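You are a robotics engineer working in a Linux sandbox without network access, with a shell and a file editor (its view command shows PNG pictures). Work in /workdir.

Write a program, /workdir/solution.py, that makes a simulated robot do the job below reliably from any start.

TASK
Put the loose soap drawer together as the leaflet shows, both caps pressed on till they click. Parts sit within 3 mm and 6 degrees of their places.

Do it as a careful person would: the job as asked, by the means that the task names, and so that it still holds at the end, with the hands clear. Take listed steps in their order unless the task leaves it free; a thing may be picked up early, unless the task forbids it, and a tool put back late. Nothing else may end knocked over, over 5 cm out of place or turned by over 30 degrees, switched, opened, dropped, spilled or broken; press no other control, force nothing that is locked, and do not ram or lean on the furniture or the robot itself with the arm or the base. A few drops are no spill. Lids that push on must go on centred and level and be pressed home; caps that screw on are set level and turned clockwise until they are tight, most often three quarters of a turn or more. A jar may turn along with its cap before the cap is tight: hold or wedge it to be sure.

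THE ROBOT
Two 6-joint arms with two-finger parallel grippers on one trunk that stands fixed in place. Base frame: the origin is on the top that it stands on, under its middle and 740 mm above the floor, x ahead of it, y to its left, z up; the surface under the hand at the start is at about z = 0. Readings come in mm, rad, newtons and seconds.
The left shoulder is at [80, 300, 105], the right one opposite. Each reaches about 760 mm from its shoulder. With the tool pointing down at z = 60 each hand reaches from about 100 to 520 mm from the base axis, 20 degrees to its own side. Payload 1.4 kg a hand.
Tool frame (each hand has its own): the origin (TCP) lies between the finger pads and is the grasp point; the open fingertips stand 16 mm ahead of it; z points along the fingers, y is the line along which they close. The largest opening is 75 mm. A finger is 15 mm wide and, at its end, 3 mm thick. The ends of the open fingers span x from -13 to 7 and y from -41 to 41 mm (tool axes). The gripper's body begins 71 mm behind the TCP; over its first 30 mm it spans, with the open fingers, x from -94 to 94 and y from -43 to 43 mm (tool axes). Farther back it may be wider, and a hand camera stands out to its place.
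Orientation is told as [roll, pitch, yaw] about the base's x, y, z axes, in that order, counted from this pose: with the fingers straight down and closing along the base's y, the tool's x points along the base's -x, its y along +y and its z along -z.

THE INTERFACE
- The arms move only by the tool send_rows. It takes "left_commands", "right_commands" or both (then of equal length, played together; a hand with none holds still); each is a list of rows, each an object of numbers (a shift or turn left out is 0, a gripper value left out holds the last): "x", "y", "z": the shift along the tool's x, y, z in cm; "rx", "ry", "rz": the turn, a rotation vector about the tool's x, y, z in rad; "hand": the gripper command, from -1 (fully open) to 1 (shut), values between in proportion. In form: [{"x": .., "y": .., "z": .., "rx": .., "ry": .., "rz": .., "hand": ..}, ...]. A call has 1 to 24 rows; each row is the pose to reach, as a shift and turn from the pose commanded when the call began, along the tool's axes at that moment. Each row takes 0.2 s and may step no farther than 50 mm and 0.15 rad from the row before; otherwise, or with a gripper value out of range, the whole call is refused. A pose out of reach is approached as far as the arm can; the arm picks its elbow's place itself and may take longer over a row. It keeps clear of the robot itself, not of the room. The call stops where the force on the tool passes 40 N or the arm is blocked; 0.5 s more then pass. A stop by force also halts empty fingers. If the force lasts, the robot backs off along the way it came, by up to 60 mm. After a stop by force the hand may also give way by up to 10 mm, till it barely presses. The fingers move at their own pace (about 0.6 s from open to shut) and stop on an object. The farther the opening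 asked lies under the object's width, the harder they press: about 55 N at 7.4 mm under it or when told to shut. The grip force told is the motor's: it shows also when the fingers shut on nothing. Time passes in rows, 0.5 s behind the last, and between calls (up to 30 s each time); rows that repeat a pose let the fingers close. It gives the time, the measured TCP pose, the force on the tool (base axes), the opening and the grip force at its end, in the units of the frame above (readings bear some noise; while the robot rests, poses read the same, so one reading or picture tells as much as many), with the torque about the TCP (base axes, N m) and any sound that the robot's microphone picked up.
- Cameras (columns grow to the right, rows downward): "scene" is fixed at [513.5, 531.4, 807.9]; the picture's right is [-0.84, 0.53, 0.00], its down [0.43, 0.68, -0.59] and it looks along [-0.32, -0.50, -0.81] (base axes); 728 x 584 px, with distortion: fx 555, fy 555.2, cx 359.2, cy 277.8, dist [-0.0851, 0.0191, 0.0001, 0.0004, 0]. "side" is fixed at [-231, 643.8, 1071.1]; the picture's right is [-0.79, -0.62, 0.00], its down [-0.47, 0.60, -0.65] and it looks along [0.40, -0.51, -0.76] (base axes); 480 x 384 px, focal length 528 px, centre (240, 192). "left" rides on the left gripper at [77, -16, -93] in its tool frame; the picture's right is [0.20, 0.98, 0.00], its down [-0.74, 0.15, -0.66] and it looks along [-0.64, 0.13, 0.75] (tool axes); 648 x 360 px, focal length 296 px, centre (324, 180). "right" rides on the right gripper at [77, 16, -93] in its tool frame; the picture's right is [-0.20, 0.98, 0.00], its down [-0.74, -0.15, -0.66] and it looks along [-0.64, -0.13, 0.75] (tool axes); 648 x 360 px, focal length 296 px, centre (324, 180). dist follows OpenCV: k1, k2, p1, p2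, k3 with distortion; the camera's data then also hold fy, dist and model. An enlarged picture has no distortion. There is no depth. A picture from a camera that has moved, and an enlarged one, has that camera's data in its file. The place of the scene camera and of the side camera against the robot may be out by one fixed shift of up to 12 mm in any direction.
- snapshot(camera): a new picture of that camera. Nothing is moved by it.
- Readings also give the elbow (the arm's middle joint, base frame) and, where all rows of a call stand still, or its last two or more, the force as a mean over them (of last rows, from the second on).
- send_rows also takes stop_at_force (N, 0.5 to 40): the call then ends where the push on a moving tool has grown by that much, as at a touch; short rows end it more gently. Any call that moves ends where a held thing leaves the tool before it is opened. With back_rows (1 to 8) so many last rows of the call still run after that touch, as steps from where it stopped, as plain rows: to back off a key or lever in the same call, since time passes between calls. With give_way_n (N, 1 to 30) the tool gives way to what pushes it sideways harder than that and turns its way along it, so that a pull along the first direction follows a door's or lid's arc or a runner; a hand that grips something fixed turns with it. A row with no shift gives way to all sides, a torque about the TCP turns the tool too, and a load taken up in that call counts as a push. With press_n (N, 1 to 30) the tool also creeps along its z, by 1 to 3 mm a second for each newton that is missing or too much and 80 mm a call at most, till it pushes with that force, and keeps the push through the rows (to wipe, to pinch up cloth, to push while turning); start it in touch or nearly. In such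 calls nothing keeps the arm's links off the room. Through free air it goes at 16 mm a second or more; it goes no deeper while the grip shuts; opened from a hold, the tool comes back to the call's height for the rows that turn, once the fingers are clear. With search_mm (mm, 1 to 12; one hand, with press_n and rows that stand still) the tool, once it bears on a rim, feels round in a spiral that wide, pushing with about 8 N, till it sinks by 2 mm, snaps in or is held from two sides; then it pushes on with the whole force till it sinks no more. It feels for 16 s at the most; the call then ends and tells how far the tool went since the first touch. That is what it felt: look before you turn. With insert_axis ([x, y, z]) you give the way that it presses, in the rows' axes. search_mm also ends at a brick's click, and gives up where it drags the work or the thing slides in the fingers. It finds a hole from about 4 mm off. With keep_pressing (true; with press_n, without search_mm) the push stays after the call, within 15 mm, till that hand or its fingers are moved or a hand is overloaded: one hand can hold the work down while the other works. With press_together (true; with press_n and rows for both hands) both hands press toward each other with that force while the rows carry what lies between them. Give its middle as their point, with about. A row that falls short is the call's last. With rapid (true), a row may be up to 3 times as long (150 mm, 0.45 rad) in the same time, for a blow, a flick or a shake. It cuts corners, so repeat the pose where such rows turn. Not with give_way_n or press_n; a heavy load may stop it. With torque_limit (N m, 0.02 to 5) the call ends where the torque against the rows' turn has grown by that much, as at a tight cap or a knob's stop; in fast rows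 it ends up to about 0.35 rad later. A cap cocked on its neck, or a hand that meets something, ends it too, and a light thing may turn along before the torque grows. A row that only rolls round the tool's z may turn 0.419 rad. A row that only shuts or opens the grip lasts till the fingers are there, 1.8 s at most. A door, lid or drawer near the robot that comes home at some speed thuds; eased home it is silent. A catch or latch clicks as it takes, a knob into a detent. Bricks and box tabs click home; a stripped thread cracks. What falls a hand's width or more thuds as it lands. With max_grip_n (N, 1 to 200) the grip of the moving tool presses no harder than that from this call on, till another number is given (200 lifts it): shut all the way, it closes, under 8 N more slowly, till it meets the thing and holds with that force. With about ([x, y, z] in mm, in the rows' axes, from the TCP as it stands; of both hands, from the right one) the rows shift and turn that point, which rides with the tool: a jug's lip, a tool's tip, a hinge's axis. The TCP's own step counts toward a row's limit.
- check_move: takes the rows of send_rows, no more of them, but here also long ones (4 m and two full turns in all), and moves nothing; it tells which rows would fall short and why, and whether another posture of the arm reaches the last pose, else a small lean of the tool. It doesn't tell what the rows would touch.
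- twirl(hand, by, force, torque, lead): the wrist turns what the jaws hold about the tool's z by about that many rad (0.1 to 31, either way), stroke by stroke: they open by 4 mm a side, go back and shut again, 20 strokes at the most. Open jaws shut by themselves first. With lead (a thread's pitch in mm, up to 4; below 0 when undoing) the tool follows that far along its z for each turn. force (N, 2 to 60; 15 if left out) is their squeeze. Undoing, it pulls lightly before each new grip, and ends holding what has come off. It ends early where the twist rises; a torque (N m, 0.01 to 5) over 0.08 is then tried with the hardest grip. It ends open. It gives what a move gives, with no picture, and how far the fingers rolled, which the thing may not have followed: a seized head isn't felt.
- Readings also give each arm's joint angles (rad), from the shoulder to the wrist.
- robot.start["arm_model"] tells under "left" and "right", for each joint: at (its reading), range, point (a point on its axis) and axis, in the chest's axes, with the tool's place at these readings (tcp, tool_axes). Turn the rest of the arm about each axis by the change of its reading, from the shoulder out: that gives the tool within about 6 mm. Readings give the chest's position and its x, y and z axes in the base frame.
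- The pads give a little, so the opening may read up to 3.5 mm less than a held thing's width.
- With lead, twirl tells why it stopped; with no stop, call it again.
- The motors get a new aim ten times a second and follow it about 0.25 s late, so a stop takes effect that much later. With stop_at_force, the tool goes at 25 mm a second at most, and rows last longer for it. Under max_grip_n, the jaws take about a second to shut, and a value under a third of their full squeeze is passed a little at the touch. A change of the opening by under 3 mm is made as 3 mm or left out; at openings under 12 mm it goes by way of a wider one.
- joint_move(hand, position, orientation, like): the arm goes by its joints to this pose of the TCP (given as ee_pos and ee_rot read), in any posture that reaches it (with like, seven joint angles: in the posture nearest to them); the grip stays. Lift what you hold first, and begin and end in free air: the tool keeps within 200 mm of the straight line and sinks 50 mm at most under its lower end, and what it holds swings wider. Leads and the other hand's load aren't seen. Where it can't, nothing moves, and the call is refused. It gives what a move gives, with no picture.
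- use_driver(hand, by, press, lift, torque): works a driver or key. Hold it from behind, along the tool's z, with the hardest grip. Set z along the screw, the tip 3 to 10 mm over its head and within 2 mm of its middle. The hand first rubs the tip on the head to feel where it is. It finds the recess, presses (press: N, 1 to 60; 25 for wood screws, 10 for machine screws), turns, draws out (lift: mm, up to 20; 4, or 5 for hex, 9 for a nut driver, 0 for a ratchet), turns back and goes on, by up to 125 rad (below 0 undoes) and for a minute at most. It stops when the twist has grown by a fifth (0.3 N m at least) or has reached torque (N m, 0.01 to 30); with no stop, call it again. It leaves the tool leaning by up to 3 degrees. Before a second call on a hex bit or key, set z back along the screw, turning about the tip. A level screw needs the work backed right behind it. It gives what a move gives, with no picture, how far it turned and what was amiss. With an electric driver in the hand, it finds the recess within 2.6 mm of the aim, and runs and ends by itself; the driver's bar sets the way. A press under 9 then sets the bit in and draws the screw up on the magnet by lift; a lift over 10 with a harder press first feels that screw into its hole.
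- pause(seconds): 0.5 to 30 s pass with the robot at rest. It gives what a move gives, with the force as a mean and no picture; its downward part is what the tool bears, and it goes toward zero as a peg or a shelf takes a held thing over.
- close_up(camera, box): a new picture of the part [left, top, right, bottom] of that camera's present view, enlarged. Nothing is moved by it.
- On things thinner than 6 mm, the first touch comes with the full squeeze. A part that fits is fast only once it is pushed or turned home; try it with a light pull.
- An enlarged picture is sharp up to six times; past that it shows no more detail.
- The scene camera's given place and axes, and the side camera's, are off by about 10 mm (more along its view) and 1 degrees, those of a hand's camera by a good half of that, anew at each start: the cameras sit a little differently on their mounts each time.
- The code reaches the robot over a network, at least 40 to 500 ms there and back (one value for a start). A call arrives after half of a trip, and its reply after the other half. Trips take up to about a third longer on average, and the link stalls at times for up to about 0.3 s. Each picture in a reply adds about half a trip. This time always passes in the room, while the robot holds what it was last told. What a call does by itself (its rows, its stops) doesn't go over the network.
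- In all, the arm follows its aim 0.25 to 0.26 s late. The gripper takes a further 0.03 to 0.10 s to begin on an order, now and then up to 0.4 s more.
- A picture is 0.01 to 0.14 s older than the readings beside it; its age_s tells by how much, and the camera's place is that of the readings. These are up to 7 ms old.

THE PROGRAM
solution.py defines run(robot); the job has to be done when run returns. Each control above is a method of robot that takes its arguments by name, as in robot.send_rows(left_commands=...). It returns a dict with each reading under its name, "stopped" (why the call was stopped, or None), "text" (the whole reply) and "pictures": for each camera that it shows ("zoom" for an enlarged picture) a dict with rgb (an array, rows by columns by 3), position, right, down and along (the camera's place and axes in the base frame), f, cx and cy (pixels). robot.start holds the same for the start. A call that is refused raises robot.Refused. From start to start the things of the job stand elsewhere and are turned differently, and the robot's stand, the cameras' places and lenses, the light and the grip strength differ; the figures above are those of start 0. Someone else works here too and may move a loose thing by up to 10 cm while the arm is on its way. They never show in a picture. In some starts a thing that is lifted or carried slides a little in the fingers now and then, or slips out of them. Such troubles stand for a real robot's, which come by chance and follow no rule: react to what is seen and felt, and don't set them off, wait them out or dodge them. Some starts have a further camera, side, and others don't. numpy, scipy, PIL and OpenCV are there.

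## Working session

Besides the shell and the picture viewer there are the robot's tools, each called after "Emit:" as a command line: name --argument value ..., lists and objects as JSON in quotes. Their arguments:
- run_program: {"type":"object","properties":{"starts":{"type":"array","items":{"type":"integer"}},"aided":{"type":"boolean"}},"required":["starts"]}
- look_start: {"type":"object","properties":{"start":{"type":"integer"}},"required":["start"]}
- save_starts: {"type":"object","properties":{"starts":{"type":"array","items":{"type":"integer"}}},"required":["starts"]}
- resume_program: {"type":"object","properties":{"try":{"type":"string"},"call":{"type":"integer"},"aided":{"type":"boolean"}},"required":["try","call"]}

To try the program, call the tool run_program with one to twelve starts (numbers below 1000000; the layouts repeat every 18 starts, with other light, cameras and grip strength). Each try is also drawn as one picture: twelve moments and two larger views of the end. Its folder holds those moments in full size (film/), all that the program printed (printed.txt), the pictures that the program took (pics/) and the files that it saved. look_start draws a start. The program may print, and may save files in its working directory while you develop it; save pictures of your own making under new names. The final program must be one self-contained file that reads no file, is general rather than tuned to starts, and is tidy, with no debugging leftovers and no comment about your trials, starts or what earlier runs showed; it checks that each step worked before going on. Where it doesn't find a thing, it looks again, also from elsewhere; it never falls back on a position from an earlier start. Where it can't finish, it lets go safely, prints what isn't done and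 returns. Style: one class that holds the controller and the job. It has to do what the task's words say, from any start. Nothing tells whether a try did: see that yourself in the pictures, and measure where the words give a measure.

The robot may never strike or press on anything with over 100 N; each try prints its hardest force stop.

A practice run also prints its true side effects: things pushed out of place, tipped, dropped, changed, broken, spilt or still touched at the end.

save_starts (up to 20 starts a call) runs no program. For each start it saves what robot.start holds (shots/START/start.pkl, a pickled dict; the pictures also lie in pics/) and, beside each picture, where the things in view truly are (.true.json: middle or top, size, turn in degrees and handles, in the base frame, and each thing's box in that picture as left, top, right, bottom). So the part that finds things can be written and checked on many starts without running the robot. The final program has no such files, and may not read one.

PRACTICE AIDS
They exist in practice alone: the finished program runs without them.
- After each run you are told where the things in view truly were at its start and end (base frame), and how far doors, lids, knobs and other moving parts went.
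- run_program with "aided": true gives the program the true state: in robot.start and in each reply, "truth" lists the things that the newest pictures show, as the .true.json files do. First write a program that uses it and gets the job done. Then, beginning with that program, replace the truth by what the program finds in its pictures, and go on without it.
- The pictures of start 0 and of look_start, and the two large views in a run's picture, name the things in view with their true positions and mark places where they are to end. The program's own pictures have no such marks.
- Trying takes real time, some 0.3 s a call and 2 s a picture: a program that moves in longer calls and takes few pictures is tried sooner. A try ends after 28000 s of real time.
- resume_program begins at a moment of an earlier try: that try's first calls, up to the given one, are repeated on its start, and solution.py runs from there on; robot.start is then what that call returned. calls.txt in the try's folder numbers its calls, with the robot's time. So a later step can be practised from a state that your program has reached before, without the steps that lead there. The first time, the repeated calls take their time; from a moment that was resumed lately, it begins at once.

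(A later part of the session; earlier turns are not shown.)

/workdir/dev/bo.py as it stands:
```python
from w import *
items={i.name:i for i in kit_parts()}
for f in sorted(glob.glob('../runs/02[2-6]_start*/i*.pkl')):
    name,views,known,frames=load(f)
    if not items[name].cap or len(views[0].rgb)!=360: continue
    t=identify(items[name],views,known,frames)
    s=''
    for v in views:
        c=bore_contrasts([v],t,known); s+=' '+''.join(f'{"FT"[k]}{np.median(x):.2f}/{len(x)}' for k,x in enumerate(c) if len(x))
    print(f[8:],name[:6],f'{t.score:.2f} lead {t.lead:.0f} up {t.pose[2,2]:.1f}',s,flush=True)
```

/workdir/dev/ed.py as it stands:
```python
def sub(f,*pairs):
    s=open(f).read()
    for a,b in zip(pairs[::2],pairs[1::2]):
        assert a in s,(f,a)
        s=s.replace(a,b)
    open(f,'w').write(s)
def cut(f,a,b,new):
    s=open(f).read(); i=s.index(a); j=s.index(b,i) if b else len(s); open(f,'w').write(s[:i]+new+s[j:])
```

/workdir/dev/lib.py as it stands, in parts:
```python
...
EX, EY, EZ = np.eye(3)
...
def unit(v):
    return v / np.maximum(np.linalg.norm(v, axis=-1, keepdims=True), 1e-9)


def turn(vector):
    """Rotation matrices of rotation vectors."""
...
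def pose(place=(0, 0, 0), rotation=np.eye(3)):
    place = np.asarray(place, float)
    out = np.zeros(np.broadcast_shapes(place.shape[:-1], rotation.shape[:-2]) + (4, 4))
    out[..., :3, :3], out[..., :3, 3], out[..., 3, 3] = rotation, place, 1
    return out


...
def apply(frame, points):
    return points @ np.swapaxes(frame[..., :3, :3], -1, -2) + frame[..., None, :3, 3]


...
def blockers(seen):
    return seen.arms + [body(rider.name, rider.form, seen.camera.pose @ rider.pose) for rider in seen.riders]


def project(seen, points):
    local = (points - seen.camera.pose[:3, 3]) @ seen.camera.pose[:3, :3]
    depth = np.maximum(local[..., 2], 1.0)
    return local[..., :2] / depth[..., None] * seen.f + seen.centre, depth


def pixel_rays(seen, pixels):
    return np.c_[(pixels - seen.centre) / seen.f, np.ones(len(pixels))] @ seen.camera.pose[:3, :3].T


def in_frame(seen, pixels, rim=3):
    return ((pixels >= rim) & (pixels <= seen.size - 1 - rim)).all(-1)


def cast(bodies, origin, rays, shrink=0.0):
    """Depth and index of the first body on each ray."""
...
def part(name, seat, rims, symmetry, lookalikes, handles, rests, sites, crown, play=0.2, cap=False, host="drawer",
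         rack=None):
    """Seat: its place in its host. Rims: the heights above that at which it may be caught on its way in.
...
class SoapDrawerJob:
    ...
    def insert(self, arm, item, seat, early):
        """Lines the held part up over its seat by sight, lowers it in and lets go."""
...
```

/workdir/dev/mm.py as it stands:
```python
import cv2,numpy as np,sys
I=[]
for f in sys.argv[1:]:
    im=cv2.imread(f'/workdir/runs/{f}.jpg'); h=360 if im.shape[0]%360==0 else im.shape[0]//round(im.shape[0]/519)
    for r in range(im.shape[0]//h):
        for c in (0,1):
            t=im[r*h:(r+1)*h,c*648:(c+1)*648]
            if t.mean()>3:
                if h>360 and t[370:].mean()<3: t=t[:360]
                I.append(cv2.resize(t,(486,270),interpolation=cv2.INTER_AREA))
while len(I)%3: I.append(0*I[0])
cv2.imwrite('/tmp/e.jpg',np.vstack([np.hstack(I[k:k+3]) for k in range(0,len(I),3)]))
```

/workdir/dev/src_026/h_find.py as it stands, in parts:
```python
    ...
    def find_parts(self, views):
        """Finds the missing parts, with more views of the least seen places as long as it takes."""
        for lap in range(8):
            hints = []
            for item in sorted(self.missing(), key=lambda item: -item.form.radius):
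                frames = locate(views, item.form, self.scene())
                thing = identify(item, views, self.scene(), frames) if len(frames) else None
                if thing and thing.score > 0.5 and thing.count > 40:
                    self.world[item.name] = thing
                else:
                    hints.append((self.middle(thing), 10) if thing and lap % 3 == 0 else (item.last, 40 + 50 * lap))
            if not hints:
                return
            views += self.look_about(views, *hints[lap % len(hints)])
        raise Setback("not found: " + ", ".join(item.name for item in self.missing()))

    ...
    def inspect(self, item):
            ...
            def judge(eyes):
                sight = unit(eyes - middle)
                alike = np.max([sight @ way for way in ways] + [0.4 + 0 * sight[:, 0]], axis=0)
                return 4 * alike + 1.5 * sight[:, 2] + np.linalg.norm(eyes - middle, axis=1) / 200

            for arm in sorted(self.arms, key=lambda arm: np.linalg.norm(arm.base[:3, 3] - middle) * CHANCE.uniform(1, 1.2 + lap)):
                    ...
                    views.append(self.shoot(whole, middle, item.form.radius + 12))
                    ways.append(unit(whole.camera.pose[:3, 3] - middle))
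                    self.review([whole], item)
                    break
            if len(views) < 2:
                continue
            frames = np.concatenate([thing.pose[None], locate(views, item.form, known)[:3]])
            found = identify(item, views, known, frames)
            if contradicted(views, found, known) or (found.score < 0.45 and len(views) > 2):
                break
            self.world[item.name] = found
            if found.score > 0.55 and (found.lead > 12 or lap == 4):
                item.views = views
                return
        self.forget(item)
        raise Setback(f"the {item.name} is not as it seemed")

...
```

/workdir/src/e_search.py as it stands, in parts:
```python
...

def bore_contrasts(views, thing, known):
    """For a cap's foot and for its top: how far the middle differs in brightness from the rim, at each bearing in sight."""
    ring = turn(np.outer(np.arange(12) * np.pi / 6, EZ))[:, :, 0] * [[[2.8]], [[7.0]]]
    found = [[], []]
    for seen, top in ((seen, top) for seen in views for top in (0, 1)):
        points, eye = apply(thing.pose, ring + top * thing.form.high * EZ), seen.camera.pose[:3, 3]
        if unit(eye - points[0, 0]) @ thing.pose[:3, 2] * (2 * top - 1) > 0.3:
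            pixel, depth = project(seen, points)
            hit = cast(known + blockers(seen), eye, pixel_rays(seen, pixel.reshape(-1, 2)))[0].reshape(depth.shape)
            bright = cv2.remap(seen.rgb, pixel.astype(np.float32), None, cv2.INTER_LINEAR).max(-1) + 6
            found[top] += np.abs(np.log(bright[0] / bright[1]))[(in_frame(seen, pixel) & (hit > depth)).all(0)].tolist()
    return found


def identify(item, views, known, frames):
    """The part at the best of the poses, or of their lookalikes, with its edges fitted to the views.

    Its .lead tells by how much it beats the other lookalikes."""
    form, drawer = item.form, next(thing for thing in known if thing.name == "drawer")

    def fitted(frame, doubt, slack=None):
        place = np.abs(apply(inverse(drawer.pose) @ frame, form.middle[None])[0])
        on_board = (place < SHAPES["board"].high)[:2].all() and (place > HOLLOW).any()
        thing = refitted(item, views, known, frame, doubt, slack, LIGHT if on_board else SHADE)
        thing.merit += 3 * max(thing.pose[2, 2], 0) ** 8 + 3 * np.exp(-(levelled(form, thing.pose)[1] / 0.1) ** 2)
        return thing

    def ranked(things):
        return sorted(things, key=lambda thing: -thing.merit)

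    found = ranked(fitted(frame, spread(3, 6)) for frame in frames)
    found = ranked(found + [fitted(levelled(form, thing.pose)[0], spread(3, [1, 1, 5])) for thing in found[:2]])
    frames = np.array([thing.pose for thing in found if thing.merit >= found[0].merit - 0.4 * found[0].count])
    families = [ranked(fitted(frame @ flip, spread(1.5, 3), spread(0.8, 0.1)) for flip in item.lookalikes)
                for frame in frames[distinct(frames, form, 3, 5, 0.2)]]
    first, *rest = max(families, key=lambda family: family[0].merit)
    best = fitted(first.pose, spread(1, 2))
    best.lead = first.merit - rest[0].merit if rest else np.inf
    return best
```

```bash
cd /workdir && python - <<'E'
import sys; sys.path.insert(0,'dev')
from ed import *
cut('src/e_search.py','def bore_contrasts(','def identify(','''def bore_merit(views, thing, known):
    """How much the views speak for a cap's way round: the middle of its foot differs from the rim, that of its top not."""
    rings, total = turn(np.outer(np.arange(12) * np.pi / 6, EZ))[:, :, 0] * [[[2.8]], [[7.0]]], 0.0
    for seen, up in ((seen, up) for seen in views for up in (-1, 1)):
        points, eye = apply(thing.pose, rings + (up > 0) * thing.form.high * EZ), seen.camera.pose[:3, 3]
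        if unit(eye - points[0, 0]) @ thing.pose[:3, 2] * up > 0.3:
            pixel, depth = project(seen, points)
            hit = cast(known + blockers(seen), eye, pixel_rays(seen, pixel.reshape(-1, 2)))[0].reshape(depth.shape)
            middle, rim = cv2.remap(seen.rgb, pixel.astype(np.float32), None, cv2.INTER_LINEAR).max(-1) + 6
            contrast = np.abs(np.log(middle / rim))[(in_frame(seen, pixel) & (hit > depth)).all(0)]
            total -= 0.6 * up * np.log(np.clip(contrast / 0.09, 1 / 3, 3)).sum()
    return total


''')
sub('src/e_search.py','''/ 0.1) ** 2)
        return thing
''','''/ 0.1) ** 2)
        thing.merit += bore_merit(views, thing, known) if item.cap and slack is not None else 0
        return thing
''')
sub('src/h_find.py','''                return 4 * alike + 1.5 * sight[:, 2] + np.linalg.norm(eyes - middle, axis=1) / 200
''','''                endwise = np.minimum(np.abs(sight @ thing.pose[:3, 2]), 0.6) * item.cap
                return 4 * alike + 1.5 * sight[:, 2] - 3 * endwise + np.linalg.norm(eyes - middle, axis=1) / 200
''')
E
dev/build.sh; cd dev; sed -i '/for v in views:/,+1d' bo.py; python -W ignore bo.py; grep -n "release catch" ../runs/025_start231/log.txt | head -4; python mm.py 025_start231/m44 026_start245/m41 026_start247/m43
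```

```text
025_start221/i39.pkl releas 0.46 lead 47 up 1.0 
025_start221/i40.pkl releas 0.41 lead 7 up 0.7 
025_start222/i40.pkl releas 0.80 lead 27 up 0.0 
025_start222/i41.pkl releas 0.79 lead 55 up -0.0 
025_start231/i44.pkl releas 0.02 lead 49 up 1.0 
025_start233/i39.pkl releas 0.70 lead 43 up 1.0 
026_start239/i25.pkl siphon 0.79 lead 33 up 0.0 
026_start241/i44.pkl releas 0.79 lead 11 up -0.0 
026_start242/i49.pkl releas 0.65 lead 37 up 1.0 
026_start243/i44.pkl releas 0.78 lead 31 up -0.0 
026_start243/i45.pkl releas 0.80 lead 50 up -0.0 
026_start244/i47.pkl releas 0.74 lead 14 up 0.0 
026_start244/i48.pkl releas 0.72 lead 29 up -0.0 
026_start244/i49.pkl releas 0.73 lead 28 up 0.0 
026_start245/i39.pkl releas 0.71 lead 14 up 0.1 
026_start245/i40.pkl releas 0.54 lead 27 up 0.1 
026_start245/i41.pkl releas 0.59 lead 45 up -0.0 
026_start245/i47.pkl releas 0.77 lead 59 up 0.0 
026_start247/i43.pkl releas 0.60 lead 36 up -1.0 
026_start247/i44.pkl releas 0.65 lead 60 up -1.0 
235: 542.7#316   i44 release catch 0.02/186 lead 19
236: 542.7#316   forget release catch
237: 542.7#316 SETBACK the release catch is not as it seemed
240: 554.5#321   look_about ['release catch']
```

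View /tmp/e.jpg

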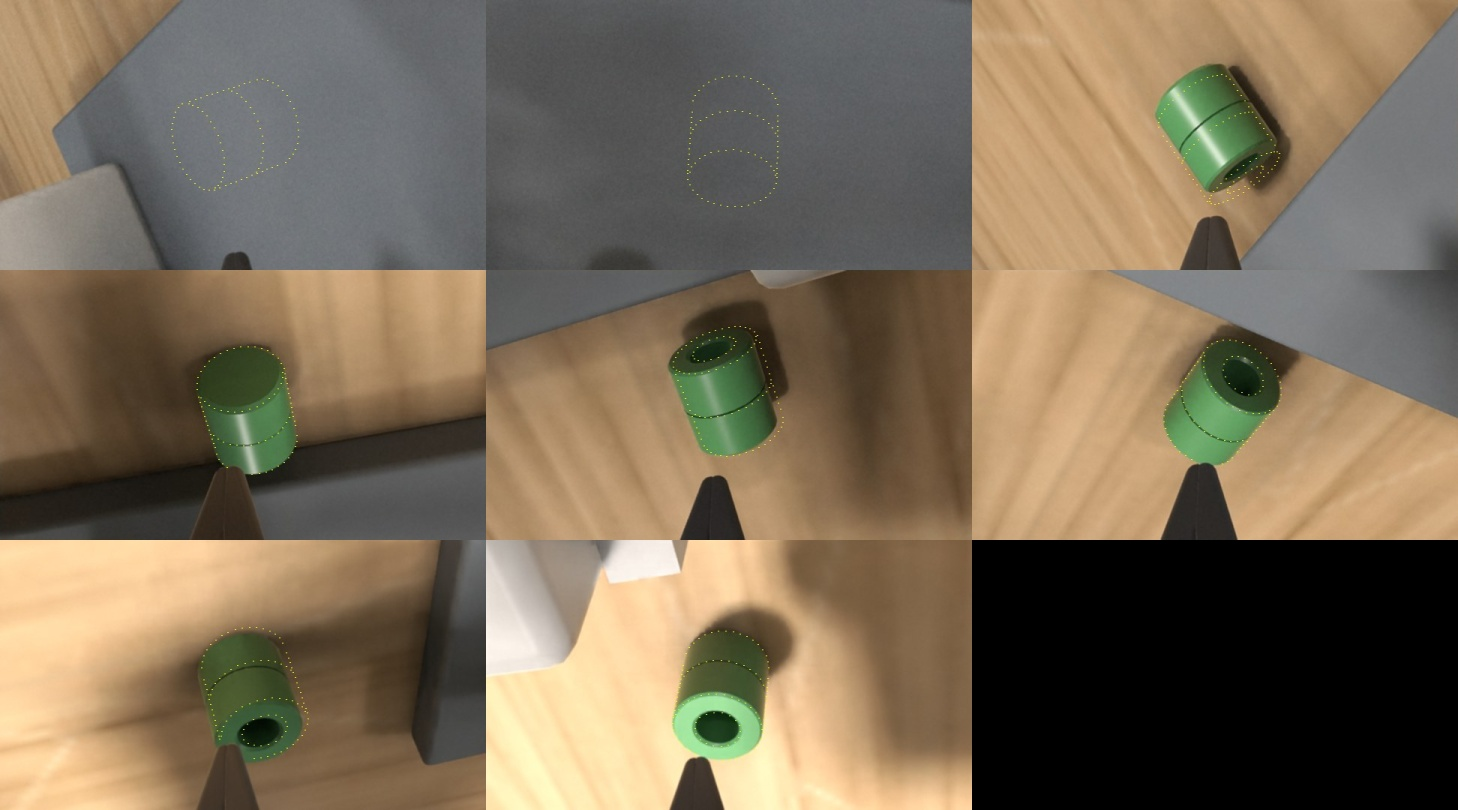

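```bash
cd /workdir && python - <<'E'
import sys; sys.path.insert(0,'dev')
from ed import *
sub('src/e_search.py','''    best.lead = first.merit - rest[0].merit if rest else np.inf
''','''    best.lead = first.merit - rest[0].merit if rest else np.inf
    best.trust = max(best.score, first.score - 0.15) - 0.2 * (form.colour == "white")
''','''    Its .lead tells by how much it beats the other lookalikes."""''','''    Its .lead tells by how much it beats the other lookalikes, its .trust how surely it is that part."""''')
sub('src/h_find.py','thing.score > 0.5 and thing.count > 40','thing.trust > 0.5 and thing.count > 40','(found.score < 0.45 and len(views) > 2)','(found.trust < 0.45 and len(views) > 2)','if found.score > 0.55 and (found.lead','if found.trust > 0.55 and (found.lead')
E
dev/build.sh; cd dev; sed -i 's/{t.score:.2f}/{t.score:.2f} {t.trust:.2f}/' bo.py; python -W ignore bo.py; cd ..; grep -h "inspected front panel" runs/02[3-6]_start*/log.txt | awk '{print $(NF-1)}' | sort -n | tr '\n' ' '; echo; for n in "long div" liquid short soft siphon prewash release level; do echo $n $(grep -h "inspected $n" runs/02[4-6]_start*/log.txt | awk '{print $(NF-1)}' | sort -n | head -8| tr '\n' ' '); done; grep "inspected front panel" runs/02[3-6]_start*/log.txt | awk '$(NF-1)<0.85' | cut -c1-150
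```

```text
025_start221/i39.pkl releas 0.46 0.46 lead 47 up 1.0 
025_start221/i40.pkl releas 0.41 0.41 lead 7 up 0.7 
025_start222/i40.pkl releas 0.80 0.80 lead 27 up 0.0 
025_start222/i41.pkl releas 0.79 0.79 lead 55 up -0.0 
025_start231/i44.pkl releas 0.02 0.02 lead 49 up 1.0 
025_start233/i39.pkl releas 0.70 0.72 lead 43 up 1.0 
026_start239/i25.pkl siphon 0.79 0.79 lead 33 up 0.0 
026_start241/i44.pkl releas 0.79 0.79 lead 11 up -0.0 
026_start242/i49.pkl releas 0.65 0.80 lead 37 up 1.0 
026_start243/i44.pkl releas 0.78 0.78 lead 31 up -0.0 
026_start243/i45.pkl releas 0.80 0.80 lead 50 up -0.0 
026_start244/i47.pkl releas 0.74 0.74 lead 14 up 0.0 
026_start244/i48.pkl releas 0.72 0.72 lead 29 up -0.0 
026_start244/i49.pkl releas 0.73 0.73 lead 28 up 0.0 
026_start245/i39.pkl releas 0.71 0.71 lead 14 up 0.1 
026_start245/i40.pkl releas 0.54 0.72 lead 27 up 0.1 
026_start245/i41.pkl releas 0.59 0.74 lead 45 up -0.0 
026_start245/i47.pkl releas 0.77 0.78 lead 59 up 0.0 
026_start247/i43.pkl releas 0.60 0.67 lead 36 up -1.0 
026_start247/i44.pkl releas 0.65 0.69 lead 60 up -1.0 
0.55 0.56 0.57 0.59 0.63 0.64 0.66 0.69 0.71 0.71 0.73 0.73 0.75 0.75 0.8 0.8 0.82 0.83 0.84 0.84 0.84 0.84 0.84 0.85 0.85 0.85 0.85 0.85 0.85 0.86 0.86 0.86 0.87 0.88 0.89 0.89 0.89 0.89 0.9 0.9 0.9 0.9 0.9 0.91 0.91 0.91 0.92 0.92 0.92 0.92 0.93 0.93 0.93 0.93 0.93 0.94 0.94 0.94 0.94 0.95 0.95 0.95 0.96 0.96 0.96 0.97 0.97 0.98 0.98 
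long div 0.67 0.7 0.76 0.79 0.8 0.8 0.81 0.82
liquid 0.77 0.78 0.78 0.8 0.81 0.82 0.82 0.83
short 0.83 0.84 0.85 0.87 0.88 0.88 0.89 0.89
soft 0.6 0.8 0.86 0.86 0.87 0.88 0.88 0.89
siphon 0.79 0.84 0.85 0.87 0.89 0.89 0.89 0.89
prewash 0.59 0.6 0.61 0.66 0.67 0.74 0.77 0.78
release 0.6 0.65 0.65 0.65 0.66 0.67 0.69 0.7
level 0.58 0.61 0.69 0.72 0.73 0.75 0.77 0.81
runs/023_start189/log.txt: 740.9#431  inspected front panel [ 121.3 -223.6    2.5][ -2.5 -19.   -1.9] 0.82 24.0
runs/024_start223/log.txt:1022.7#555  inspected front panel [  83.3 -220.4   68.6][ -0.5 175.7  -0. ] 0.75 18.0
runs/025_start218/log.txt: 618.6#354  inspected front panel [ 106.5 -240.1   -0.2][ -1.9   0.1 179.1] 0.83 52.0
runs/025_start218/log.txt: 672.7#386  inspected front panel [  57.9 -191.    26.5][-107.9  -33.9 -107. ] 0.84 62.0
runs/025_start221/log.txt: 724.0#413  inspected front panel [ 184.5 -214.6   55.9][   1.1 -150.4    1.3] 0.73 71.0
runs/025_start221/log.txt: 748.2#420  inspected front panel [ 185.4 -216.1   55.9][   1.7 -149.5    0.5] 0.84 68.0
runs/025_start221/log.txt: 981.1#561  inspected front panel [-202.5 -129.8  -20.1][  -1.1    1.4 -174.2] 0.84 47.0
runs/025_start221/log.txt:1124.6#657  inspected front panel [-90.2   1.1  24.5][0.5 6.2 1.1] 0.59 30.0
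runs/025_start221/log.txt:1253.0#715  inspected front panel [-97.4  -4.1   7.5][-3.9 -1.6 -0.3] 0.8 20.0
runs/025_start221/log.txt:1445.0#832  inspected front panel [-99.    1.1   4. ][-1.5  0.2 -0.1] 0.84 21.0
runs/025_start221/log.txt:1566.1#892  inspected front panel [-182.1 -101.7  -13.2][-0.2 -1.   3.7] 0.75 69.0
runs/025_start221/log.txt:1762.1#1010  inspected front panel [-96.4  -1.7   3.9][-0.8 -2.9  1.2] 0.71 24.0
runs/025_start221/log.txt:1908.9#1087  inspected front panel [-125.4 -194.5   67.8][ -0.5 179.3   0. ] 0.64 21.0
runs/025_start221/log.txt:2498.9#1524  inspected front panel [-102.6   -2.6    2.4][ 0.2 -2.3 -2.8] 0.8 12.0
runs/025_start233/log.txt: 644.5#367  inspected front panel [ 103.5 -306.4   -0.1][ -1.3   0.1 150.9] 0.84 79.0
runs/026_start235/log.txt: 742.5#396  inspected front panel [ -84.9 -596.5   31. ][-73.8  73.6  66.4] 0.56 6.0
runs/026_start235/log.txt: 771.9#409  inspected front panel [-131.5 -546.2   -2.6][  0.1  -4.9 -87.4] 0.57 3.0
runs/026_start235/log.txt: 834.9#438  inspected front panel [ -72.2 -537.3  114.1][  72.5 -112.4  -52.5] 0.66 3.0
runs/026_start235/log.txt: 859.4#451  inspected front panel [ -98.3 -515.8   77.1][ -4.7  -2.5 -90.2] 0.69 3.0
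runs/026_start235/log.txt: 914.5#473  inspected front panel [ -64.8 -530.7  139.1][-123.8  124.4    7.8] 0.73 2.0
runs/026_start235/log.txt: 967.0#493  inspected front panel [-116.9 -534.4   83.7][ 119.6 -132.9  -12. ] 0.63 0.0
runs/026_start235/log.txt:1054.1#531  inspected front panel [ -79.4 -540.5   46.4][  6.5   7.3 -90.2] 0.55 34.0
runs/026_start235/log.txt:1154.5#574  inspected front panel [  -4.6 -564.7  107.7][-110.5  111.3   29.1] 0.71 12.0
```

```bash
cd /workdir && sed -i 's/- 0.2 \* (form.colour == "white")/- 0.12 * (form.colour == "white")/' src/e_search.py && dev/b.sh a && python -c "import solution"
```

```text
(no output)
```

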